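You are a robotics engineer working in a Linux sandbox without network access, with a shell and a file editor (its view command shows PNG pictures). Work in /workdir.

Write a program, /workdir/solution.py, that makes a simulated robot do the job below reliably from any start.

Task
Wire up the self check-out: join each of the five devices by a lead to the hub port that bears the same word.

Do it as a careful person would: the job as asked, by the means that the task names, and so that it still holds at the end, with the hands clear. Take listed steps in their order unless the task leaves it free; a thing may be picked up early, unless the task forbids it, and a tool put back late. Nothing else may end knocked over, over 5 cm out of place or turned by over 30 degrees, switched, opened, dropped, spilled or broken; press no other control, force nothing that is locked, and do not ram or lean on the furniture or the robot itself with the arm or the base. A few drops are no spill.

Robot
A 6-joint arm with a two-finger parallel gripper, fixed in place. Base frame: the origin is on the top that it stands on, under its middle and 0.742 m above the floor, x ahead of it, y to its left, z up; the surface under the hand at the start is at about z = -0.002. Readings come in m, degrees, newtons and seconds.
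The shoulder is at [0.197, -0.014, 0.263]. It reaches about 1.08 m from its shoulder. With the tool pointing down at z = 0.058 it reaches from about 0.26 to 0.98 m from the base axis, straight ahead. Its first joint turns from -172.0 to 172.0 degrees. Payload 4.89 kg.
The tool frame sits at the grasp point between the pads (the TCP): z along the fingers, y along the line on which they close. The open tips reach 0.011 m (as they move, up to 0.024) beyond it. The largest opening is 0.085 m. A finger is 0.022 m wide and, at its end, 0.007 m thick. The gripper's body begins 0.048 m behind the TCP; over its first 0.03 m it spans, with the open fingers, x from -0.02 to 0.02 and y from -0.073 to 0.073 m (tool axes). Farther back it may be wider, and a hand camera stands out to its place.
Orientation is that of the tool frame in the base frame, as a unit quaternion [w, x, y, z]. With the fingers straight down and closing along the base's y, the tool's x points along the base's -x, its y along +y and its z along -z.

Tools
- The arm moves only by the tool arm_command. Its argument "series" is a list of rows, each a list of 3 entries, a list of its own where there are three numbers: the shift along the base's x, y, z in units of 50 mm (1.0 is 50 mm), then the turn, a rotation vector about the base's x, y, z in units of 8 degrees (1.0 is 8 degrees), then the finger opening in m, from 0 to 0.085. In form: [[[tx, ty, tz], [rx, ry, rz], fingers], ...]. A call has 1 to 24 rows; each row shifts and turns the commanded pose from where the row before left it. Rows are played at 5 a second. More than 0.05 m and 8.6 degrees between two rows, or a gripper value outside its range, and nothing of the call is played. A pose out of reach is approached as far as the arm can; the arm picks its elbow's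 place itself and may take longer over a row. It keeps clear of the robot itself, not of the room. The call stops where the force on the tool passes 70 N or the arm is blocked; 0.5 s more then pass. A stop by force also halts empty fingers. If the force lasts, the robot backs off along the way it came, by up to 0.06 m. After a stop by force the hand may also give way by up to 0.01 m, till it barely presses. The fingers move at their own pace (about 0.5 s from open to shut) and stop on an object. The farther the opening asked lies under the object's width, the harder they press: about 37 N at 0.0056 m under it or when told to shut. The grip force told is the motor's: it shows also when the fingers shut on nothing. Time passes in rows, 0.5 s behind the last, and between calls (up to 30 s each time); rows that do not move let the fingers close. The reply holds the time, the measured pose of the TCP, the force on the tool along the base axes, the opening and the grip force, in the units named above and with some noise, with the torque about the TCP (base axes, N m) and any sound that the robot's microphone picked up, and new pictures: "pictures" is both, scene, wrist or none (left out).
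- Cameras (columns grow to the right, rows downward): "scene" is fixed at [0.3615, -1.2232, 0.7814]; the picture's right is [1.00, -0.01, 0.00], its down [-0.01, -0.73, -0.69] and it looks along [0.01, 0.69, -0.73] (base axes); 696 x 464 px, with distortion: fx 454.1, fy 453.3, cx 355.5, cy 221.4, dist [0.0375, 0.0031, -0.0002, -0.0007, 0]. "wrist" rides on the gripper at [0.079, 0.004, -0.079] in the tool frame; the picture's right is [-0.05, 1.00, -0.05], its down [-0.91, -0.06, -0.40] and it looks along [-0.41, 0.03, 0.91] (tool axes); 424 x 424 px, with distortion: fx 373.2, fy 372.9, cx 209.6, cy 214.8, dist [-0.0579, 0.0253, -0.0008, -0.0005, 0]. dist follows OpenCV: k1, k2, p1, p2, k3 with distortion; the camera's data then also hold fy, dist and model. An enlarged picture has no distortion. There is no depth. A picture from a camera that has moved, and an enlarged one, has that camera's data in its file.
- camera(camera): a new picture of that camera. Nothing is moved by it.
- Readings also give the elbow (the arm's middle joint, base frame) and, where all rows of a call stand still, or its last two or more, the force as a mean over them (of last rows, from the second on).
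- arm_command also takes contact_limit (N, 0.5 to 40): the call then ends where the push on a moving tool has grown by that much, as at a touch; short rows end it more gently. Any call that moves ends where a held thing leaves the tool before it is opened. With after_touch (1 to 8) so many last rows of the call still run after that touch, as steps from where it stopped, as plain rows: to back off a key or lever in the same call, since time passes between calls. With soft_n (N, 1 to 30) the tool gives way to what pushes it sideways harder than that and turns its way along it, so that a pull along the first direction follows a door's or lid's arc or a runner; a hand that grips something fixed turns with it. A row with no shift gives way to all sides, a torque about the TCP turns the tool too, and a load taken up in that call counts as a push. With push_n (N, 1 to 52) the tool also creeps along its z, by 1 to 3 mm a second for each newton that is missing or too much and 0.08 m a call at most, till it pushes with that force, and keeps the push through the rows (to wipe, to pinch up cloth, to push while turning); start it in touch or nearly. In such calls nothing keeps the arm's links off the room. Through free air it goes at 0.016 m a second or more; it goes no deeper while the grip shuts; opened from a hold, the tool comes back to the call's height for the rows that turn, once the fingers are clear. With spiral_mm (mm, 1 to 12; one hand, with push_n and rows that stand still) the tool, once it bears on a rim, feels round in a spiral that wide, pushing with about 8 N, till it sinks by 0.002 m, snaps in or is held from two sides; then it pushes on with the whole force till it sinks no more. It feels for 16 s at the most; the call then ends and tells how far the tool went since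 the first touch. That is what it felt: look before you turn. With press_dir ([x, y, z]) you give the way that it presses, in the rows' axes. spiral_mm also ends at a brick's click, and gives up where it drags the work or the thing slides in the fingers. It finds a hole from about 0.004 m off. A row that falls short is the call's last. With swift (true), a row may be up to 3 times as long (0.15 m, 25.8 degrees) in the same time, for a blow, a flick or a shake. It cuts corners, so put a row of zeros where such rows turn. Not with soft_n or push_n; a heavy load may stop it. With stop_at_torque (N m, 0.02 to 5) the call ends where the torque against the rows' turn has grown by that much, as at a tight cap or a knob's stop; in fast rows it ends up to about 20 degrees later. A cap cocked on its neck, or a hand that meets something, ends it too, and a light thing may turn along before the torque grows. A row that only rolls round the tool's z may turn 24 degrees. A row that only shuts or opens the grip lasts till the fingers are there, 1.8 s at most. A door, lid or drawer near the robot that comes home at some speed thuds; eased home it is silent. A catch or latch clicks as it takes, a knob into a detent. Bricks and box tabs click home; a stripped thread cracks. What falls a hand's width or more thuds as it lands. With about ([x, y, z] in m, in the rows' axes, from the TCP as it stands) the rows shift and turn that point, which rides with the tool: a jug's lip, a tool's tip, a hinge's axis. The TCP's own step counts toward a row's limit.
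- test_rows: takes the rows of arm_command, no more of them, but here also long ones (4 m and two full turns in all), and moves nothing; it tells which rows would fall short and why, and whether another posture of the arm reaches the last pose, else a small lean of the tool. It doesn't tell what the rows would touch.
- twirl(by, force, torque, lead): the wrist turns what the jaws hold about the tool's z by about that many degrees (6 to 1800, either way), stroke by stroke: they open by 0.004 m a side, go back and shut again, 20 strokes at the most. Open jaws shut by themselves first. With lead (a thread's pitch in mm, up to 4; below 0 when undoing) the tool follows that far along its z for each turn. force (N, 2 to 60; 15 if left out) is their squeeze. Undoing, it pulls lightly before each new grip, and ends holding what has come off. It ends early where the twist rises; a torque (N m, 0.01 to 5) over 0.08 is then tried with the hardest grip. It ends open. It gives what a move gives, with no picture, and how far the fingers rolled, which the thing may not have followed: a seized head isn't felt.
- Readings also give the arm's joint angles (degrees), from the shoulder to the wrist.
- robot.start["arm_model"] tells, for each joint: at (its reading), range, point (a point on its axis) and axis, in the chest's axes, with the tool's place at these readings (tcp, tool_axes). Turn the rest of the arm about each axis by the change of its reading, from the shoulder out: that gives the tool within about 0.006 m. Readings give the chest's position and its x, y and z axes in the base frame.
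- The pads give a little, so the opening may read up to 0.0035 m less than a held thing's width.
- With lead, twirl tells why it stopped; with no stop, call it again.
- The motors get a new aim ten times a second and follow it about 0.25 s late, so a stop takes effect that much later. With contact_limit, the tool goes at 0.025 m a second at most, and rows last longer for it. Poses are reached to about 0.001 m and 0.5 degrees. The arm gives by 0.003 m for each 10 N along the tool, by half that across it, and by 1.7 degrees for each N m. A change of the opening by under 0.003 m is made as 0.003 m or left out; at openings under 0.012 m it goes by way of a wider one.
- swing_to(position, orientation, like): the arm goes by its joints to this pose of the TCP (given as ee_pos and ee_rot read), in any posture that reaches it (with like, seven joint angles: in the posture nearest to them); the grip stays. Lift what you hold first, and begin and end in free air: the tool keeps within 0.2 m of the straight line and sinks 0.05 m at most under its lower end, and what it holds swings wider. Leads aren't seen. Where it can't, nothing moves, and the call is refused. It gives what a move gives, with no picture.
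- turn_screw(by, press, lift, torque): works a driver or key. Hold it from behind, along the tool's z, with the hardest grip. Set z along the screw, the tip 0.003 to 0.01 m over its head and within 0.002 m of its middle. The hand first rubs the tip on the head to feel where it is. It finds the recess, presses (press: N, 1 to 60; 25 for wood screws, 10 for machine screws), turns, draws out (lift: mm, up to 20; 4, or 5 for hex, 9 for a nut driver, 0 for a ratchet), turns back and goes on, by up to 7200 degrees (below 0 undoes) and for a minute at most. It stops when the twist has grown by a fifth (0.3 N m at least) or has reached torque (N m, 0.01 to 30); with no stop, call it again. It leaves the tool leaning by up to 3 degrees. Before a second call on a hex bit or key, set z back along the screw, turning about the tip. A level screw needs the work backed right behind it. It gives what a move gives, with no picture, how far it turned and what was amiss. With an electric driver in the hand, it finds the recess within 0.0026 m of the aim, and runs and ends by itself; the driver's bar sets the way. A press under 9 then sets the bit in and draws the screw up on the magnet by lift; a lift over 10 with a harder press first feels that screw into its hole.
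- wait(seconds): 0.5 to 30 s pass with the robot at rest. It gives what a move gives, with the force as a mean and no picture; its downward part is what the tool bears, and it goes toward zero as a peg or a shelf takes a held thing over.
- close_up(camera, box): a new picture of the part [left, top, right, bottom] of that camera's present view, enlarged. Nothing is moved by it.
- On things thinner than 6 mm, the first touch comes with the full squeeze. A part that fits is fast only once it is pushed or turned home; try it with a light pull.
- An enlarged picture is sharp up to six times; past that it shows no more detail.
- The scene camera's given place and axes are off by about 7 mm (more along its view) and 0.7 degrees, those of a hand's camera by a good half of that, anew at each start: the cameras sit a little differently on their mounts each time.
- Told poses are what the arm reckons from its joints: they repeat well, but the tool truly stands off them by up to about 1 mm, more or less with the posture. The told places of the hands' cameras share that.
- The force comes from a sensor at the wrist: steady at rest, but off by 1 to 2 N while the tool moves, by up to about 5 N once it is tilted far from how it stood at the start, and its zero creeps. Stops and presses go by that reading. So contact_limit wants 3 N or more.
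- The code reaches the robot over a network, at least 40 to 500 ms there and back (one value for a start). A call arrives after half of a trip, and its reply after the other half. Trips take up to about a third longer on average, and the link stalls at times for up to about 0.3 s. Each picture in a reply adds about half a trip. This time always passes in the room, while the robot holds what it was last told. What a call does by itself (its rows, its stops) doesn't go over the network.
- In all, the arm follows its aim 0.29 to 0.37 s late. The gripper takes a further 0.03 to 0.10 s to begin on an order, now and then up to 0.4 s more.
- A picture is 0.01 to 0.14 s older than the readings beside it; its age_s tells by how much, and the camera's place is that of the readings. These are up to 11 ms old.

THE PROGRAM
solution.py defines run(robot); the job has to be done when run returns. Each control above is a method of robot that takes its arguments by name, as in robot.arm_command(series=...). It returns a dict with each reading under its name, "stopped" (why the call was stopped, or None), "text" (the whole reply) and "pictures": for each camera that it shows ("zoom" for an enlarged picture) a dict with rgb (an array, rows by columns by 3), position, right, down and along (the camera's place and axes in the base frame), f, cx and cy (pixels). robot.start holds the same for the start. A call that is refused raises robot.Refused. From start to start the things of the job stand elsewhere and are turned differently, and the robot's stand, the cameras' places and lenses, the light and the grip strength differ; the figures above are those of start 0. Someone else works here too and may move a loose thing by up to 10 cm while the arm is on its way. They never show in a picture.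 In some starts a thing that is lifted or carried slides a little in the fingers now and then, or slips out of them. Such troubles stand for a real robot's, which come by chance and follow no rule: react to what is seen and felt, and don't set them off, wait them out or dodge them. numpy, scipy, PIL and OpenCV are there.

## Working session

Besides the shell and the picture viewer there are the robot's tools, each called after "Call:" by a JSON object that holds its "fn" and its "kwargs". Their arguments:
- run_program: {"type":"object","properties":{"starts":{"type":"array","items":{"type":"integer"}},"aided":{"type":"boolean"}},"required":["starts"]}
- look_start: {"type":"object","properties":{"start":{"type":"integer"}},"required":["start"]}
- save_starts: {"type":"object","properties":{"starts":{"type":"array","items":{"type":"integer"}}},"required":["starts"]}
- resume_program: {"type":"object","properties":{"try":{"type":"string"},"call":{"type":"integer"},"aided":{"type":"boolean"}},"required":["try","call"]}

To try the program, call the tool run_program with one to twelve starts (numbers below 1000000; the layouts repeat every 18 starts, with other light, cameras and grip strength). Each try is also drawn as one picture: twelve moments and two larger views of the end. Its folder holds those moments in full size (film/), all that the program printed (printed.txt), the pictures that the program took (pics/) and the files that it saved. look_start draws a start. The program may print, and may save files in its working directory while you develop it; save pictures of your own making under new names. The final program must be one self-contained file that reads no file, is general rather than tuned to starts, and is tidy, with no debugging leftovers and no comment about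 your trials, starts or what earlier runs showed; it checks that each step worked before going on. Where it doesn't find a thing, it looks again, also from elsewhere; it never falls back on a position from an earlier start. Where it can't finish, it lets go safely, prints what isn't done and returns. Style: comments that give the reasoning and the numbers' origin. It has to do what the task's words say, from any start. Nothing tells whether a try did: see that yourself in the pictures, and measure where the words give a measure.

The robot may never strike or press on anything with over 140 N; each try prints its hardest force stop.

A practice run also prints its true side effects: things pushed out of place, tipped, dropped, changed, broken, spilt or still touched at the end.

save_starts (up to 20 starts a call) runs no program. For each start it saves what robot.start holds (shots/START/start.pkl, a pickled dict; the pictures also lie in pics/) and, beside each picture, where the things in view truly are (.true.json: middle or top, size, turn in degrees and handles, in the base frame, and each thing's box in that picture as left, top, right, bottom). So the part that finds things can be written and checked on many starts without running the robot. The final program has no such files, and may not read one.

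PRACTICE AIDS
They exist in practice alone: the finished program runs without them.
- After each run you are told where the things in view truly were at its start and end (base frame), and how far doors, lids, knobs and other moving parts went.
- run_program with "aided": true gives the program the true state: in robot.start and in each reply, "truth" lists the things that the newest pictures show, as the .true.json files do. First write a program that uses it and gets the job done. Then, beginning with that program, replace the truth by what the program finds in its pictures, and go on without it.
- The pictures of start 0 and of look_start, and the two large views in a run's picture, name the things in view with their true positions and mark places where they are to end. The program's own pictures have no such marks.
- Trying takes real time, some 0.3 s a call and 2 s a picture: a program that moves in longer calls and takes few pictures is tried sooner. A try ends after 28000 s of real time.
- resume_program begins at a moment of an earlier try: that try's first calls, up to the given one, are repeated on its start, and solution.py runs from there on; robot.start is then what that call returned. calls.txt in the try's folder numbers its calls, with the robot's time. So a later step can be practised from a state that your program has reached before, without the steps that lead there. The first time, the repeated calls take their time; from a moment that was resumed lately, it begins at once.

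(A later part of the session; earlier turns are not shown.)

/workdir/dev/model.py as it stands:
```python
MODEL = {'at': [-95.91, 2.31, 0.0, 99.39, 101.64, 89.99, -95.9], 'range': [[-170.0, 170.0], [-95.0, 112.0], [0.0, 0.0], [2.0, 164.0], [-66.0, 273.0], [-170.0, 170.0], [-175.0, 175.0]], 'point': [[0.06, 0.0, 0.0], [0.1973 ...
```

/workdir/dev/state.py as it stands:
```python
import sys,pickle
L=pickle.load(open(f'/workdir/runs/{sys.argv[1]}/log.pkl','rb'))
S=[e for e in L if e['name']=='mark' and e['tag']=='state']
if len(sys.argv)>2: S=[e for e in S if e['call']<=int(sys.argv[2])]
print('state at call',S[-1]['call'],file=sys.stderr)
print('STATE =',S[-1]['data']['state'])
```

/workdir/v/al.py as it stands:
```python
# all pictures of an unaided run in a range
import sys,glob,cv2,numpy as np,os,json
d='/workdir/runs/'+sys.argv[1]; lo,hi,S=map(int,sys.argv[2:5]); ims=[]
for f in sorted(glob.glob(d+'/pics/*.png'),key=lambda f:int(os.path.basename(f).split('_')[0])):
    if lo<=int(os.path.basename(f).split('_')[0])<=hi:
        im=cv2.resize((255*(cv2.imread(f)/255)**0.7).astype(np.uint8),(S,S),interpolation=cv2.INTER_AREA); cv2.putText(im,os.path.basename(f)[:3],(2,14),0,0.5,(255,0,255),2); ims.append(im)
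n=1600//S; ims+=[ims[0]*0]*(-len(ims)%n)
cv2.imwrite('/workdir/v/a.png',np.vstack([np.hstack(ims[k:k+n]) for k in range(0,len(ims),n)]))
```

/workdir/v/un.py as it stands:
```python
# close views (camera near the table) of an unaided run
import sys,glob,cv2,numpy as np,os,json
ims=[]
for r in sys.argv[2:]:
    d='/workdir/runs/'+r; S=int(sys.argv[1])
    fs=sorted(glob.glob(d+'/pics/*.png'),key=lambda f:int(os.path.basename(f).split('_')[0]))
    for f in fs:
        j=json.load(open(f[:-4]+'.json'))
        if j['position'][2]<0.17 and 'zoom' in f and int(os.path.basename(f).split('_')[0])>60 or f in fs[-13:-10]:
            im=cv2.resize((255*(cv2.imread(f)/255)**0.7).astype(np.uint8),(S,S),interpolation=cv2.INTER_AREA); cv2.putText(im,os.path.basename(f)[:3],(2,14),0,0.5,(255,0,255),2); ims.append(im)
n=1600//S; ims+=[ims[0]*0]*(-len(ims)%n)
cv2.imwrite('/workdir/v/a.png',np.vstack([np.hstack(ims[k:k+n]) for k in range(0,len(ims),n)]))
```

View /workdir/v/a.png

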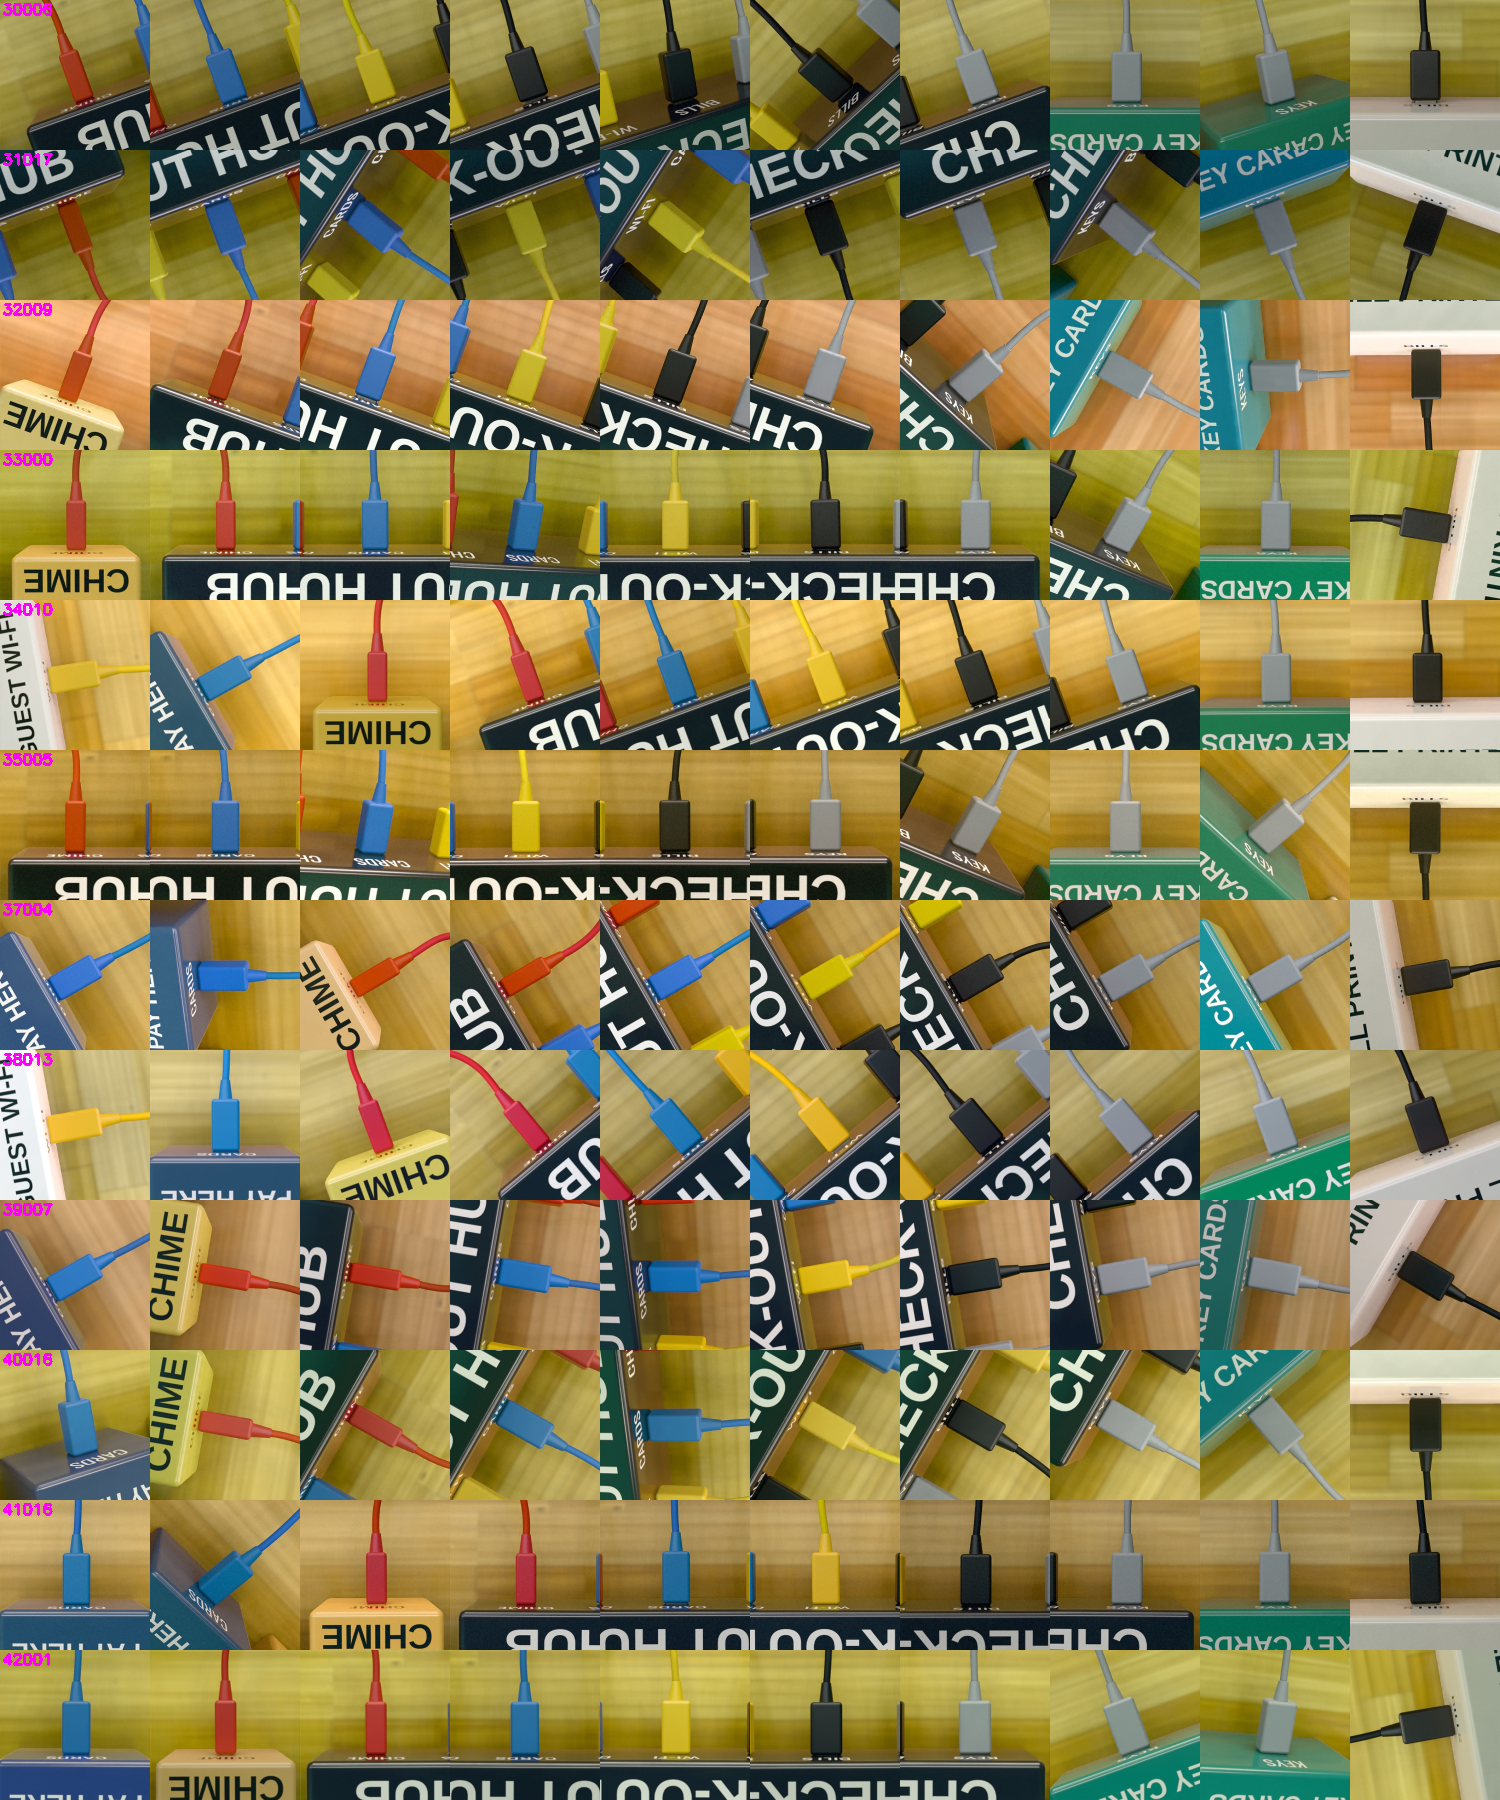

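Call:
{"fn": "run_program", "kwargs": {"starts": [43006,44001,45010,46001,47014,48005,630004,720009,810010,900011,270016,360017]}}

```text
start 43006: the program ran to its end; ended at 770 s after 681 calls; force stops 0; side effects: none; picture: runs/046_start43006/film.png
truly, at the start (base frame, m): grey lead middle [0.744, -0.429, -0.006]; grey plug middle [0.659, -0.456, -0.003], turned 150.0 degrees; grey plug middle [0.75, -0.499, -0.003], turned 122.0 degrees; black lead middle [0.744, -0.295, -0.005]; black plug middle [0.551, -0.363, -0.003], turned 162.0 degrees; black plug middle [0.896, -0.424, -0.003], turned 174.0 degrees; yellow lead middle [0.408, -0.276, -0.006]; yellow plug middle [0.559, -0.43, -0.003], turned 158.0 degrees; yellow plug middle [0.147, -0.263, -0.003], turned 132.0 degrees; blue lead middle [0.298, -0.364, -0.006]; blue plug middle [0.434, -0.447, -0.003], turned -172.0 degrees; blue plug middle [0.223, -0.464, -0.003], turned -126.0 degrees; red lead middle [0.353, -0.353, -0.006]; red plug middle [0.402, -0.405, -0.003], turned 175.0 degrees; red plug middle [0.325, -0.414, -0.003], turned -152.0 degrees
truly, at the end (base frame, m): grey lead middle [0.672, -0.486, 0.024]; grey plug middle [0.602, -0.538, 0.03], turned 171.0 degrees; grey plug middle [0.722, -0.559, 0.031], turned 170.0 degrees; black lead middle [0.73, -0.45, 0.007]; black plug middle [0.556, -0.53, 0.032], turned 169.0 degrees; black plug middle [0.86, -0.583, 0.03], turned 170.0 degrees; yellow lead middle [0.345, -0.354, 0.002]; yellow plug middle [0.51, -0.524, 0.031], turned 170.0 degrees; yellow plug middle [0.097, -0.451, 0.03], turned 169.0 degrees; blue lead middle [0.361, -0.399, 0.008]; blue plug middle [0.464, -0.516, 0.031], turned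 170.0 degrees; blue plug middle [0.212, -0.472, 0.031], turned 171.0 degrees; red lead middle [0.377, -0.442, 0.026]; red plug middle [0.418, -0.508, 0.031], turned 170.0 degrees; red plug middle [0.315, -0.489, 0.031], turned 170.0 degrees
All five leads are plugged in at both ends.

start 44001: the program ran to its end; ended at 849 s after 735 calls; force stops 0; side effects: none; picture: runs/046_start44001/film.png
truly, at the start (base frame, m): grey lead middle [0.218, -0.328, -0.004]; grey plug middle [0.289, -0.348, -0.001], turned -55.0 degrees; grey plug middle [0.265, -0.254, -0.001], turned -72.0 degrees; black lead middle [0.146, -0.224, -0.004]; black plug middle [0.214, -0.425, -0.001], turned -113.0 degrees; black plug middle [0.262, -0.085, -0.001], turned -124.0 degrees; yellow lead middle [0.092, -0.71, -0.004]; yellow plug middle [0.225, -0.503, 0.0], turned -89.0 degrees; yellow plug middle [0.244, -0.966, 0.0], turned -122.0 degrees; blue lead middle [0.085, -0.693, -0.004]; blue plug middle [0.176, -0.575, 0.0], turned -83.0 degrees; blue plug middle [0.186, -0.731, 0.0], turned -43.0 degrees; red lead middle [0.194, -0.649, -0.004]; red plug middle [0.252, -0.598, 0.0], turned -88.0 degrees; red plug middle [0.255, -0.696, 0.0], turned -88.0 degrees
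truly, at the end (base frame, m): grey lead middle [0.225, -0.323, 0.025]; grey plug middle [0.29, -0.382, 0.034], turned -89.0 degrees; grey plug middle [0.287, -0.262, 0.033], turned -89.0 degrees; black lead middle [0.226, -0.326, 0.028]; black plug middle [0.285, -0.122, 0.034], turned -88.0 degrees; black plug middle [0.291, -0.429, 0.034], turned -89.0 degrees; yellow lead middle [0.157, -0.688, 0.005]; yellow plug middle [0.294, -0.477, 0.034], turned -89.0 degrees; yellow plug middle [0.301, -0.897, 0.033], turned -89.0 degrees; blue lead middle [0.2, -0.653, 0.011]; blue plug middle [0.294, -0.525, 0.034], turned -89.0 degrees; blue plug middle [0.3, -0.779, 0.034], turned -89.0 degrees; red lead middle [0.237, -0.625, 0.029]; red plug middle [0.296, -0.572, 0.034], turned -88.0 degrees; red plug middle [0.297, -0.675, 0.034], turned -89.0 degrees
All five leads are plugged in at both ends.

start 45010: the program ran to its end; ended at 961 s after 832 calls; force stops 0; side effects: none; picture: runs/046_start45010/film.png
truly, at the start (base frame, m): grey lead middle [0.769, -0.269, -0.007]; grey plug middle [0.744, -0.356, -0.004], turned -171.0 degrees; grey plug middle [0.807, -0.313, -0.004], turned 168.0 degrees; black lead middle [0.701, -0.298, -0.006]; black plug middle [0.622, -0.43, -0.004], turned -114.0 degrees; black plug middle [0.917, -0.307, -0.004], turned -145.0 degrees; yellow lead middle [0.386, -0.234, -0.007]; yellow plug middle [0.59, -0.369, -0.003], turned 159.0 degrees; yellow plug middle [0.086, -0.329, -0.003], turned 133.0 degrees; blue lead middle [0.403, -0.268, -0.007]; blue plug middle [0.482, -0.342, -0.003], turned 127.0 degrees; blue plug middle [0.272, -0.378, -0.003], turned 174.0 degrees; red lead middle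 [0.398, -0.291, -0.007]; red plug middle [0.447, -0.335, -0.004], turned -176.0 degrees; red plug middle [0.367, -0.368, -0.004], turned -180.0 degrees
truly, at the end (base frame, m): grey lead middle [0.699, -0.366, 0.023]; grey plug middle [0.64, -0.43, 0.03], turned -180.0 degrees; grey plug middle [0.762, -0.429, 0.03], turned -179.0 degrees; black lead middle [0.748, -0.317, 0.005]; black plug middle [0.594, -0.429, 0.03], turned -179.0 degrees; black plug middle [0.902, -0.428, 0.029], turned -180.0 degrees; yellow lead middle [0.341, -0.289, 0.002]; yellow plug middle [0.547, -0.432, 0.029], turned -179.0 degrees; yellow plug middle [0.127, -0.435, 0.03], turned -180.0 degrees; blue lead middle [0.366, -0.336, 0.006]; blue plug middle [0.5, -0.432, 0.029], turned -180.0 degrees; blue plug middle [0.245, -0.435, 0.03], turned -179.0 degrees; red lead middle [0.4, -0.375, 0.026]; red plug middle [0.453, -0.433, 0.03], turned -179.0 degrees; red plug middle [0.349, -0.433, 0.03], turned 180.0 degrees
the black lead at the hub: the plug slipped out of the fingers
the black lead at the hub: a finger came down on something
the grey lead at its device: a finger came down on something
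the grey lead at its device: a finger came down on something
the black lead at the hub: the fingers shut on nothing
the black lead at the hub: the fingers shut on nothing
the grey lead at its device: a finger came down on something
the grey lead at its device: the fingers shut on nothing
the black lead at the hub: the plug slipped out of the fingers
All five leads are plugged in at both ends.

start 46001: the program ran to its end; ended at 864 s after 640 calls; force stops 0; side effects: none; picture: runs/046_start46001/film.png
truly, at the start (base frame, m): grey lead middle [0.184, -0.344, -0.001]; grey plug middle [0.265, -0.38, 0.002], turned -77.0 degrees; grey plug middle [0.228, -0.266, 0.002], turned -64.0 degrees; black lead middle [0.164, -0.276, -0.001]; black plug middle [0.297, -0.403, 0.002], turned -89.0 degrees; black plug middle [0.249, -0.202, 0.002], turned -142.0 degrees; yellow lead middle [0.149, -0.647, 0.0]; yellow plug middle [0.309, -0.517, 0.003], turned -113.0 degrees; yellow plug middle [0.236, -0.886, 0.003], turned -97.0 degrees; blue lead middle [0.188, -0.653, 0.001]; blue plug middle [0.228, -0.545, 0.003], turned -51.0 degrees; blue plug middle [0.343, -0.721, 0.003], turned -69.0 degrees; red lead middle [0.295, -0.622, -0.001]; red plug middle [0.353, -0.589, 0.003], turned -99.0 degrees; red plug middle [0.36, -0.642, 0.003], turned -71.0 degrees
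truly, at the end (base frame, m): grey lead middle [0.316, -0.32, 0.031]; grey plug middle [0.382, -0.377, 0.037], turned -88.0 degrees; grey plug middle [0.379, -0.259, 0.037], turned -88.0 degrees; black lead middle [0.269, -0.279, 0.011]; black plug middle [0.383, -0.425, 0.037], turned -89.0 degrees; black plug middle [0.375, -0.119, 0.036], turned -88.0 degrees; yellow lead middle [0.28, -0.656, 0.009]; yellow plug middle [0.387, -0.474, 0.037], turned -89.0 degrees; yellow plug middle [0.397, -0.893, 0.037], turned -89.0 degrees; blue lead middle [0.297, -0.638, 0.013]; blue plug middle [0.388, -0.522, 0.037], turned -88.0 degrees; blue plug middle [0.395, -0.775, 0.037], turned -89.0 degrees; red lead middle [0.331, -0.623, 0.033]; red plug middle [0.39, -0.57, 0.037], turned -88.0 degrees; red plug middle [0.392, -0.672, 0.038], turned -88.0 degrees
All five leads are plugged in at both ends.

start 47014: the program ran to its end; ended at 901 s after 618 calls; force stops 0; side effects: none; picture: runs/046_start47014/film.png
truly, at the start (base frame, m): grey lead middle [0.715, -0.233, -0.001]; grey plug middle [0.694, -0.315, 0.002], turned -152.0 degrees; grey plug middle [0.798, -0.267, 0.002], turned -149.0 degrees; black lead middle [0.731, -0.195, -0.001]; black plug middle [0.59, -0.35, 0.002], turned 178.0 degrees; black plug middle [0.935, -0.243, 0.002], turned -129.0 degrees; yellow lead middle [0.328, -0.208, -0.001]; yellow plug middle [0.574, -0.293, 0.003], turned -167.0 degrees; yellow plug middle [0.169, -0.375, 0.003], turned -137.0 degrees; blue lead middle [0.42, -0.238, -0.001]; blue plug middle [0.542, -0.33, 0.003], turned -174.0 degrees; blue plug middle [0.293, -0.355, 0.003], turned 163.0 degrees; red lead middle [0.328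, -0.268, 0.001]; red plug middle [0.394, -0.265, 0.002], turned -131.0 degrees; red plug middle [0.371, -0.324, 0.002], turned -102.0 degrees
truly, at the end (base frame, m): grey lead middle [0.708, -0.313, 0.032]; grey plug middle [0.655, -0.383, 0.037], turned -176.0 degrees; grey plug middle [0.771, -0.374, 0.037], turned -176.0 degrees; black lead middle [0.757, -0.267, 0.011]; black plug middle [0.606, -0.387, 0.037], turned -176.0 degrees; black plug middle [0.911, -0.363, 0.037], turned -175.0 degrees; yellow lead middle [0.335, -0.264, 0.008]; yellow plug middle [0.557, -0.393, 0.037], turned -175.0 degrees; yellow plug middle [0.138, -0.425, 0.037], turned -175.0 degrees; blue lead middle [0.373, -0.31, 0.013]; blue plug middle [0.508, -0.397, 0.037], turned -175.0 degrees; blue plug middle [0.256, -0.416, 0.037], turned -176.0 degrees; red lead middle [0.405, -0.345, 0.034]; red plug middle [0.459, -0.401, 0.037], turned -176.0 degrees; red plug middle [0.36, -0.408, 0.037], turned -176.0 degrees
All five leads are plugged in at both ends.

start 48005: the program ran to its end; ended at 766 s after 736 calls; force stops 0; side effects: none; picture: runs/046_start48005/film.png
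truly, at the start (base frame, m): grey lead middle [0.718, -0.229, -0.003]; grey plug middle [0.655, -0.293, -0.003], turned 179.0 degrees; grey plug middle [0.809, -0.282, -0.004], turned -143.0 degrees; black lead middle [0.771, -0.237, -0.006]; black plug middle [0.662, -0.39, -0.004], turned -161.0 degrees; black plug middle [0.951, -0.293, -0.004], turned -161.0 degrees; yellow lead middle [0.364, -0.16, -0.006]; yellow plug middle [0.545, -0.282, -0.003], turned 160.0 degrees; yellow plug middle [0.169, -0.302, -0.003], turned -164.0 degrees; blue lead middle [0.347, -0.24, -0.006]; blue plug middle [0.506, -0.325, -0.003], turned -159.0 degrees; blue plug middle [0.221, -0.344, -0.003], turned -174.0 degrees; red lead middle [0.401, -0.226, -0.003]; red plug middle [0.456, -0.292, -0.003], turned -168.0 degrees; red plug middle [0.366, -0.275, -0.003], turned -161.0 degrees
truly, at the end (base frame, m): grey lead middle [0.73, -0.358, 0.025]; grey plug middle [0.667, -0.42, 0.03], turned 178.0 degrees; grey plug middle [0.788, -0.423, 0.03], turned 179.0 degrees; black lead middle [0.776, -0.315, 0.006]; black plug middle [0.62, -0.418, 0.03], turned 178.0 degrees; black plug middle [0.928, -0.428, 0.031], turned 179.0 degrees; yellow lead middle [0.37, -0.268, 0.003]; yellow plug middle [0.573, -0.419, 0.03], turned 178.0 degrees; yellow plug middle [0.154, -0.406, 0.031], turned 178.0 degrees; blue lead middle [0.403, -0.317, 0.008]; blue plug middle [0.527, -0.418, 0.03], turned 178.0 degrees; red lead middle [0.43, -0.356, 0.026]; red plug middle [0.48, -0.417, 0.03], turned 178.0 degrees; red plug middle [0.376, -0.411, 0.03], turned 178.0 degrees
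All five leads are plugged in at both ends.

start 630004: the program ran to its end; ended at 781 s after 717 calls; force stops 0; side effects: none; picture: runs/046_start630004/film.png
truly, at the start (base frame, m): grey lead middle [0.744, -0.429, -0.006]; grey plug middle [0.659, -0.456, -0.003], turned 150.0 degrees; grey plug middle [0.75, -0.499, -0.003], turned 122.0 degrees; black lead middle [0.744, -0.295, -0.005]; black plug middle [0.551, -0.363, -0.003], turned 162.0 degrees; black plug middle [0.896, -0.424, -0.003], turned 174.0 degrees; yellow lead middle [0.408, -0.276, -0.006]; yellow plug middle [0.559, -0.43, -0.003], turned 158.0 degrees; yellow plug middle [0.147, -0.263, -0.003], turned 132.0 degrees; blue lead middle [0.298, -0.364, -0.006]; blue plug middle [0.434, -0.447, -0.003], turned -172.0 degrees; blue plug middle [0.223, -0.464, -0.003], turned -126.0 degrees; red lead middle [0.353, -0.353, -0.006]; red plug middle [0.402, -0.405, -0.003], turned 175.0 degrees; red plug middle [0.325, -0.414, -0.003], turned -152.0 degrees
truly, at the end (base frame, m): grey lead middle [0.672, -0.486, 0.024]; grey plug middle [0.602, -0.538, 0.031], turned 171.0 degrees; grey plug middle [0.722, -0.559, 0.03], turned 170.0 degrees; black lead middle [0.729, -0.45, 0.007]; black plug middle [0.556, -0.53, 0.032], turned 170.0 degrees; black plug middle [0.86, -0.583, 0.03], turned 170.0 degrees; yellow lead middle [0.343, -0.353, 0.002]; yellow plug middle [0.51, -0.524, 0.031], turned 170.0 degrees; yellow plug middle [0.096, -0.451, 0.031], turned 170.0 degrees; blue lead middle [0.362, -0.399, 0.007]; blue plug middle [0.464, -0.516, 0.03], turned 170.0 degrees; blue plug middle [0.212, -0.473, 0.03], turned 170.0 degrees; red lead middle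 [0.377, -0.442, 0.026]; red plug middle [0.418, -0.508, 0.031], turned 170.0 degrees; red plug middle [0.315, -0.489, 0.031], turned 170.0 degrees
All five leads are plugged in at both ends.

start 720009: the program ran to its end; ended at 925 s after 735 calls; force stops 0; side effects: none; picture: runs/046_start720009/film.png
truly, at the start (base frame, m): grey lead middle [0.218, -0.328, -0.004]; grey plug middle [0.289, -0.348, -0.001], turned -55.0 degrees; grey plug middle [0.265, -0.254, -0.001], turned -72.0 degrees; black lead middle [0.146, -0.224, -0.004]; black plug middle [0.214, -0.425, -0.001], turned -113.0 degrees; black plug middle [0.262, -0.085, -0.001], turned -124.0 degrees; yellow lead middle [0.092, -0.71, -0.004]; yellow plug middle [0.225, -0.503, 0.0], turned -89.0 degrees; yellow plug middle [0.244, -0.966, 0.0], turned -122.0 degrees; blue lead middle [0.085, -0.693, -0.004]; blue plug middle [0.176, -0.575, 0.0], turned -83.0 degrees; blue plug middle [0.186, -0.731, 0.0], turned -43.0 degrees; red lead middle [0.194, -0.649, -0.004]; red plug middle [0.252, -0.598, 0.0], turned -88.0 degrees; red plug middle [0.255, -0.696, 0.0], turned -88.0 degrees
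truly, at the end (base frame, m): grey lead middle [0.225, -0.323, 0.027]; grey plug middle [0.29, -0.382, 0.034], turned -89.0 degrees; grey plug middle [0.288, -0.262, 0.034], turned -89.0 degrees; black lead middle [0.226, -0.327, 0.029]; black plug middle [0.285, -0.122, 0.034], turned -88.0 degrees; black plug middle [0.291, -0.429, 0.034], turned -89.0 degrees; yellow lead middle [0.157, -0.689, 0.006]; yellow plug middle [0.294, -0.477, 0.034], turned -89.0 degrees; yellow plug middle [0.301, -0.897, 0.034], turned -89.0 degrees; blue lead middle [0.2, -0.653, 0.011]; blue plug middle [0.294, -0.524, 0.034], turned -89.0 degrees; blue plug middle [0.3, -0.779, 0.034], turned -89.0 degrees; red lead middle [0.237, -0.624, 0.03]; red plug middle [0.296, -0.572, 0.034], turned -89.0 degrees; red plug middle [0.297, -0.675, 0.034], turned -89.0 degrees
All five leads are plugged in at both ends.

start 810010: the program ran to its end; ended at 1097 s after 927 calls; force stops 0; side effects: none; picture: runs/046_start810010/film.png
truly, at the start (base frame, m): grey lead middle [0.769, -0.269, -0.007]; grey plug middle [0.744, -0.357, -0.004], turned -171.0 degrees; grey plug middle [0.807, -0.313, -0.004], turned 168.0 degrees; black lead middle [0.701, -0.299, -0.006]; black plug middle [0.622, -0.43, -0.004], turned -115.0 degrees; black plug middle [0.917, -0.307, -0.004], turned -145.0 degrees; yellow lead middle [0.386, -0.234, -0.007]; yellow plug middle [0.59, -0.369, -0.003], turned 159.0 degrees; yellow plug middle [0.086, -0.329, -0.003], turned 133.0 degrees; blue lead middle [0.403, -0.269, -0.007]; blue plug middle [0.482, -0.342, -0.003], turned 127.0 degrees; blue plug middle [0.272, -0.378, -0.003], turned 173.0 degrees; red lead middle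 [0.398, -0.291, -0.007]; red plug middle [0.447, -0.335, -0.004], turned -176.0 degrees; red plug middle [0.367, -0.368, -0.004], turned -180.0 degrees
truly, at the end (base frame, m): grey lead middle [0.688, -0.381, 0.03]; grey plug middle [0.639, -0.429, 0.028], turned -176.0 degrees; grey plug middle [0.761, -0.429, 0.03], turned -179.0 degrees; black lead middle [0.722, -0.325, 0.008]; black plug middle [0.593, -0.43, 0.03], turned -179.0 degrees; black plug middle [0.903, -0.428, 0.029], turned 178.0 degrees; yellow lead middle [0.339, -0.29, 0.001]; yellow plug middle [0.546, -0.432, 0.029], turned -179.0 degrees; yellow plug middle [0.127, -0.435, 0.03], turned 180.0 degrees; blue lead middle [0.367, -0.336, 0.006]; blue plug middle [0.5, -0.433, 0.03], turned -180.0 degrees; blue plug middle [0.245, -0.435, 0.029], turned -180.0 degrees; red lead middle [0.4, -0.375, 0.026]; red plug middle [0.453, -0.433, 0.03], turned -179.0 degrees; red plug middle [0.349, -0.433, 0.03], turned 180.0 degrees
the black lead at the hub: the plug slipped out of the fingers
the black lead at the hub: a finger came down on something
the grey lead at its device: a finger came down on something
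the grey lead at its device: a finger came down on something
the black lead at the hub: the fingers shut on nothing
the black lead at the hub: the fingers shut on nothing
the grey lead at its device: a finger came down on something
the grey lead at its device: the plug sits askew in the fingers
the black lead at the hub: a finger came down on something
the black lead at the hub: the fingers shut on nothing
the black lead at the hub: a finger came down on something
the black lead at the hub: something holds the plug back
All five leads are plugged in at both ends.

start 900011: the program ran to its end; ended at 783 s after 675 calls; force stops 0; side effects: none; picture: runs/046_start900011/film.png
truly, at the start (base frame, m): grey lead middle [0.184, -0.344, -0.001]; grey plug middle [0.265, -0.38, 0.002], turned -77.0 degrees; grey plug middle [0.228, -0.266, 0.002], turned -64.0 degrees; black lead middle [0.164, -0.276, -0.001]; black plug middle [0.297, -0.403, 0.002], turned -89.0 degrees; black plug middle [0.249, -0.202, 0.002], turned -142.0 degrees; yellow lead middle [0.149, -0.647, 0.0]; yellow plug middle [0.309, -0.517, 0.003], turned -113.0 degrees; yellow plug middle [0.236, -0.886, 0.003], turned -97.0 degrees; blue lead middle [0.188, -0.653, 0.001]; blue plug middle [0.228, -0.545, 0.003], turned -51.0 degrees; blue plug middle [0.343, -0.721, 0.003], turned -69.0 degrees; red lead middle [0.295, -0.622, -0.001]; red plug middle [0.353, -0.589, 0.003], turned -99.0 degrees; red plug middle [0.36, -0.642, 0.003], turned -71.0 degrees
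truly, at the end (base frame, m): grey lead middle [0.316, -0.32, 0.029]; grey plug middle [0.382, -0.377, 0.037], turned -89.0 degrees; grey plug middle [0.379, -0.259, 0.036], turned -88.0 degrees; black lead middle [0.268, -0.276, 0.01]; black plug middle [0.383, -0.426, 0.036], turned -89.0 degrees; black plug middle [0.376, -0.119, 0.036], turned -88.0 degrees; yellow lead middle [0.279, -0.657, 0.009]; yellow plug middle [0.387, -0.474, 0.037], turned -89.0 degrees; yellow plug middle [0.397, -0.894, 0.037], turned -89.0 degrees; blue lead middle [0.297, -0.638, 0.013]; blue plug middle [0.388, -0.522, 0.037], turned -88.0 degrees; blue plug middle [0.395, -0.775, 0.037], turned -89.0 degrees; red lead middle [0.331, -0.623, 0.033]; red plug middle [0.39, -0.57, 0.037], turned -88.0 degrees; red plug middle [0.392, -0.672, 0.037], turned -88.0 degrees
the red lead at its device: the plug sits askew in the fingers
the black lead at the hub: the fingers shut on nothing
All five leads are plugged in at both ends.

start 270016: the program ran to its end; ended at 691 s after 693 calls; force stops 0; side effects: none; picture: runs/046_start270016/film.png
truly, at the start (base frame, m): grey lead middle [0.715, -0.233, -0.001]; grey plug middle [0.694, -0.315, 0.002], turned -152.0 degrees; grey plug middle [0.798, -0.267, 0.002], turned -149.0 degrees; black lead middle [0.731, -0.195, -0.001]; black plug middle [0.59, -0.35, 0.002], turned 178.0 degrees; black plug middle [0.935, -0.243, 0.002], turned -129.0 degrees; yellow lead middle [0.328, -0.208, -0.001]; yellow plug middle [0.574, -0.293, 0.003], turned -167.0 degrees; yellow plug middle [0.169, -0.375, 0.003], turned -137.0 degrees; blue lead middle [0.42, -0.238, -0.001]; blue plug middle [0.542,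 -0.33, 0.003], turned -174.0 degrees; blue plug middle [0.293, -0.355, 0.003], turned 163.0 degrees; red lead middle [0.328, -0.268, 0.001]; red plug middle [0.394, -0.265, 0.002], turned -131.0 degrees; red plug middle [0.371, -0.324, 0.002], turned -102.0 degrees
truly, at the end (base frame, m): grey lead middle [0.708, -0.313, 0.032]; grey plug middle [0.654, -0.383, 0.037], turned -176.0 degrees; grey plug middle [0.771, -0.374, 0.037], turned -176.0 degrees; black lead middle [0.757, -0.267, 0.011]; black plug middle [0.606, -0.387, 0.037], turned -176.0 degrees; black plug middle [0.911, -0.363, 0.037], turned -175.0 degrees; yellow lead middle [0.335, -0.264, 0.008]; yellow plug middle [0.557, -0.393, 0.037], turned -176.0 degrees; yellow plug middle [0.138, -0.425, 0.037], turned -175.0 degrees; blue lead middle [0.373, -0.31, 0.013]; blue plug middle [0.508, -0.397, 0.037], turned -175.0 degrees; blue plug middle [0.256, -0.417, 0.037], turned -176.0 degrees; red lead middle [0.405, -0.345, 0.034]; red plug middle [0.459, -0.401, 0.037], turned -176.0 degrees; red plug middle [0.36, -0.408, 0.038], turned -176.0 degrees
All five leads are plugged in at both ends.

start 360017: the program ran to its end; ended at 871 s after 743 calls; force stops 0; side effects: none; picture: runs/046_start360017/film.png
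truly, at the start (base frame, m): grey lead middle [0.718, -0.229, -0.003]; grey plug middle [0.655, -0.293, -0.003], turned 179.0 degrees; grey plug middle [0.809, -0.282, -0.004], turned -143.0 degrees; black lead middle [0.771, -0.237, -0.006]; black plug middle [0.662, -0.391, -0.004], turned -161.0 degrees; black plug middle [0.951, -0.293, -0.004], turned -161.0 degrees; yellow lead middle [0.364, -0.16, -0.006]; yellow plug middle [0.545, -0.282, -0.003], turned 160.0 degrees; yellow plug middle [0.169, -0.302, -0.003], turned -164.0 degrees; blue lead middle [0.347, -0.241, -0.006]; blue plug middle [0.506, -0.326, -0.003], turned -159.0 degrees; blue plug middle [0.221, -0.344, -0.003], turned -174.0 degrees; red lead middle [0.401, -0.226, -0.003]; red plug middle [0.456, -0.292, -0.003], turned -168.0 degrees; red plug middle [0.366, -0.275, -0.003], turned -161.0 degrees
truly, at the end (base frame, m): grey lead middle [0.73, -0.358, 0.025]; grey plug middle [0.667, -0.42, 0.03], turned 178.0 degrees; grey plug middle [0.788, -0.424, 0.03], turned 179.0 degrees; black lead middle [0.777, -0.315, 0.005]; black plug middle [0.62, -0.419, 0.03], turned 178.0 degrees; black plug middle [0.928, -0.428, 0.03], turned 178.0 degrees; yellow lead middle [0.37, -0.267, 0.003]; yellow plug middle [0.573, -0.419, 0.031], turned 179.0 degrees; yellow plug middle [0.154, -0.405, 0.031], turned 178.0 degrees; blue lead middle [0.402, -0.318, 0.008]; blue plug middle [0.527, -0.418, 0.031], turned 178.0 degrees; blue plug middle [0.271, -0.411, 0.03], turned 178.0 degrees; red lead middle [0.429, -0.357, 0.027]; red plug middle [0.48, -0.417, 0.031], turned 179.0 degrees; red plug middle [0.375, -0.413, 0.03], turned 178.0 degrees
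All five leads are plugged in at both ends.
```

```bash
cd /workdir && export OMP_NUM_THREADS=1 && python3 v/un.py 160 046_start810010 && cp v/a.png v/b.png && python3 - <<'E'
import glob,os,cv2,numpy as np
def last(r,n):
    return sorted(glob.glob('/workdir/runs/%s/pics/*.png'%r),key=lambda f:int(os.path.basename(f).split('_')[0]))[-n:]
rows=[np.hstack([cv2.resize(cv2.imread(f),(100,100),interpolation=cv2.INTER_AREA) for f in last(r,16)]) for r in ('046_start48005','046_start810010')]
cv2.imwrite('v/a.png',np.vstack([cv2.imread('v/b.png')]+rows))
E
```

```text
(no output)
```

View /workdir/v/a.png

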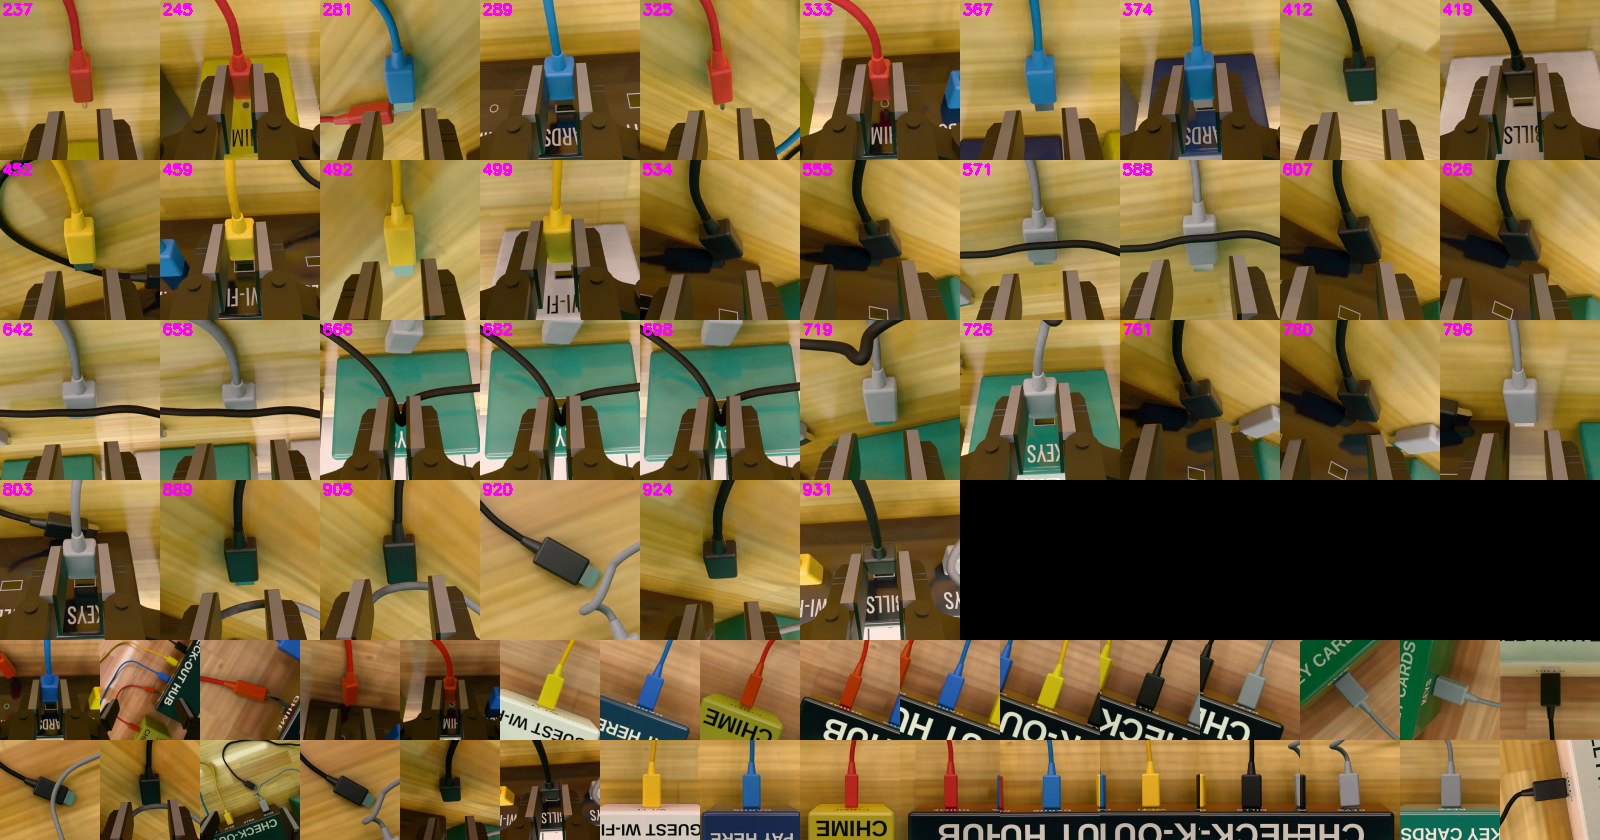

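```bash
cd /workdir && python3 - <<'E'
import glob,collections
cnt=collections.defaultdict(list)
for d in sorted(glob.glob('runs/0*')):
    r=int(d[5:8]); n=int(d.split('start')[1])
    if r<24 or r in (32,34,35,36,37,38,39,40,42,43,44): continue
    t=[l for l in open(d+'/printed.txt').read().splitlines() if ' lead at ' in l and ': ' in l and l.startswith('the')]
    cnt[n%18].append((r,len(t)))
    if n%18==10: print(d,t[:3])
for k in sorted(cnt): print(k,cnt[k])
E
cat v/lib.py | head -40; cat dev/mr.sh; export OMP_NUM_THREADS=1; python3 v/al.py 046_start810010 876 888 300; cp v/a.png v/b.png; python3 v/al.py 046_start810010 520 552 300; python3 -c "
import cv2,numpy as np
cv2.imwrite('v/a.png',np.vstack([cv2.imread('v/a.png'),cv2.imread('v/b.png')]))"
```

```text
runs/030_start136 ['the black lead at the hub: the plug slipped out of the fingers', 'the black lead at the hub: the fingers shut on nothing', 'the grey lead at its device: a finger came down on something']
runs/031_start54010 ['the black lead at the hub: the plug slipped out of the fingers']
runs/046_start45010 ['the black lead at the hub: the plug slipped out of the fingers', 'the black lead at the hub: a finger came down on something', 'the grey lead at its device: a finger came down on something']
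runs/046_start810010 ['the black lead at the hub: the plug slipped out of the fingers', 'the black lead at the hub: a finger came down on something', 'the grey lead at its device: a finger came down on something']
0 [(24, 0), (27, 3), (30, 0), (31, 0), (45, 0)]
1 [(24, 0), (31, 0), (41, 0), (45, 0)]
2 [(24, 0), (31, 0), (45, 0)]
3 [(24, 3), (25, 0), (26, 0), (27, 0), (28, 11), (29, 0), (30, 0), (31, 7), (33, 1), (45, 0)]
4 [(24, 0), (27, 3), (30, 0), (41, 0), (46, 0), (46, 0)]
5 [(30, 0), (33, 1), (41, 1), (41, 4), (45, 0)]
6 [(24, 0), (27, 2), (28, 0), (28, 0), (30, 0), (31, 0), (45, 0)]
7 [(24, 0), (30, 0), (33, 0), (45, 0)]
8 [(24, 0), (27, 1), (28, 0), (30, 0), (31, 0), (45, 0)]
9 [(30, 0), (31, 0), (33, 1), (33, 0), (33, 0), (41, 0), (41, 1), (46, 0), (46, 0)]
10 [(30, 8), (31, 1), (46, 9), (46, 12)]
11 [(30, 1), (33, 0), (46, 0), (46, 2)]
12 [(30, 0), (33, 0), (45, 0)]
13 [(24, 0), (31, 0), (33, 0), (45, 0)]
14 [(24, 0), (27, 1), (31, 0), (33, 0), (41, 0), (41, 2), (45, 0)]
15 [(24, 1), (25, 0), (27, 0), (31, 0), (33, 0), (45, 0)]
16 [(24, 0), (27, 0), (31, 0), (46, 0), (46, 0)]
17 [(30, 0), (33, 0), (46, 0), (46, 0)]
import pickle,glob,os,sys,time
for _f in sorted(glob.glob('/workdir/src/*.py')): exec(compile(open(_f).read(),_f,'exec'))
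def load(run,rgb=True):
    d='/workdir/runs/'+run
    L=pickle.load(open(d+'/log.pkl','rb'))
    fs=sorted(glob.glob(d+'/pics/*.png'),key=lambda f:(int(os.path.basename(f).split('_')[0]),f))
    n=sum('pic' in e for e in L); off=len(fs)-n
    k=0
    for e in L:
        if 'pic' in e: e['file']=fs[off+k]; k+=1
    return L
def view(e,corr=None):
    p=dict(list(e['out']['pictures'].values())[0]); p['rgb']=cv2.imread(e['file'])[...,::-1]
    return View(p,corr or Pose())
def save(ims,n,f='v/a.png',sc=1):
    ims=[np.dstack([i]*3) if i.ndim==2 else i for i in ims]
    H=max(i.shape[0] for i in ims)+2;W=max(i.shape[1] for i in ims)+2
    m=np.zeros(((len(ims)+n-1)//n*H,n*W,3),np.uint8)
    for k,i in enumerate(ims): m[k//n*H:k//n*H+i.shape[0],k%n*W:k%n*W+i.shape[1]]=np.clip(i,0,255)
    if sc!=1: m=cv2.resize(m,None,fx=sc,fy=sc,interpolation=cv2.INTER_AREA)
    cv2.imwrite('/workdir/'+f,m[...,::-1])
np.set_printoptions(suppress=True,linewidth=200,precision=3)
def survey_run(i): return os.path.basename(sorted(glob.glob(f'/workdir/runs/009_start{i}')+glob.glob(f'/workdir/runs/010_start{i}'))[0])
def state_of(L): return [e for e in L if e['name']=='mark' and e['tag']=='state'][-1]
class Rep:
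    def __init__(s,L): s.start=L[0]['out']; s.L=L
    def camera(s,camera):
        e=[e for e in s.L if 'pic' in e and 'wrist' in e['out']['pictures']][0]; p=dict(e['out']['pictures']['wrist']); p['rgb']=cv2.imread(e['file']); return {'pictures':{'wrist':p}}
KIND={'grey':'usb','black':'usb','blue':'network','yellow':'network','red':'jack'}
DIM={'usb':np.array((9,17,10.5,48))*MM,'network':np.array((12.5,15.5,12.5,52))*MM,'jack':np.array((13.5,11.5,11.5,53))*MM}
def world(i):
    L=load(survey_run(i)); S=state_of(L)['data']['state']; arm=Arm(Rep(L))
    arm.correction=Pose(S['cp'],S['cR']); arm.kin.table=S['table']; arm.kin.row=Pose(S['hp'],S['hR'])
    ports=[(k,Pose(p,S['hR'])) for k,p in S['ports']]
    sc=np.linalg.norm(ports[2][1].p-ports[6][1].p)/0.192
    PP=[Port(k,p.p) for k,p in ports]; arm.kin.housings=housings([(PP[a],PP[b]) for a,b in ((2,1),(3,0),(4,9),(5,8),(6,7))],arm.kin.row)
    T={}
    for x in L:
        for t in x.get('out',{}).get('truth',[]):
            if 'plug' in t['name']: T[(t['name'],)+tuple(np.round(t['centre'],3))]=t
#!/bin/bash
cd /workdir; (cat src/*.py dev/log.py dev/model.py; python3 dev/state.py $1 $2; cat dev/t.py) > solution.py; python3 -c "import solution"
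```

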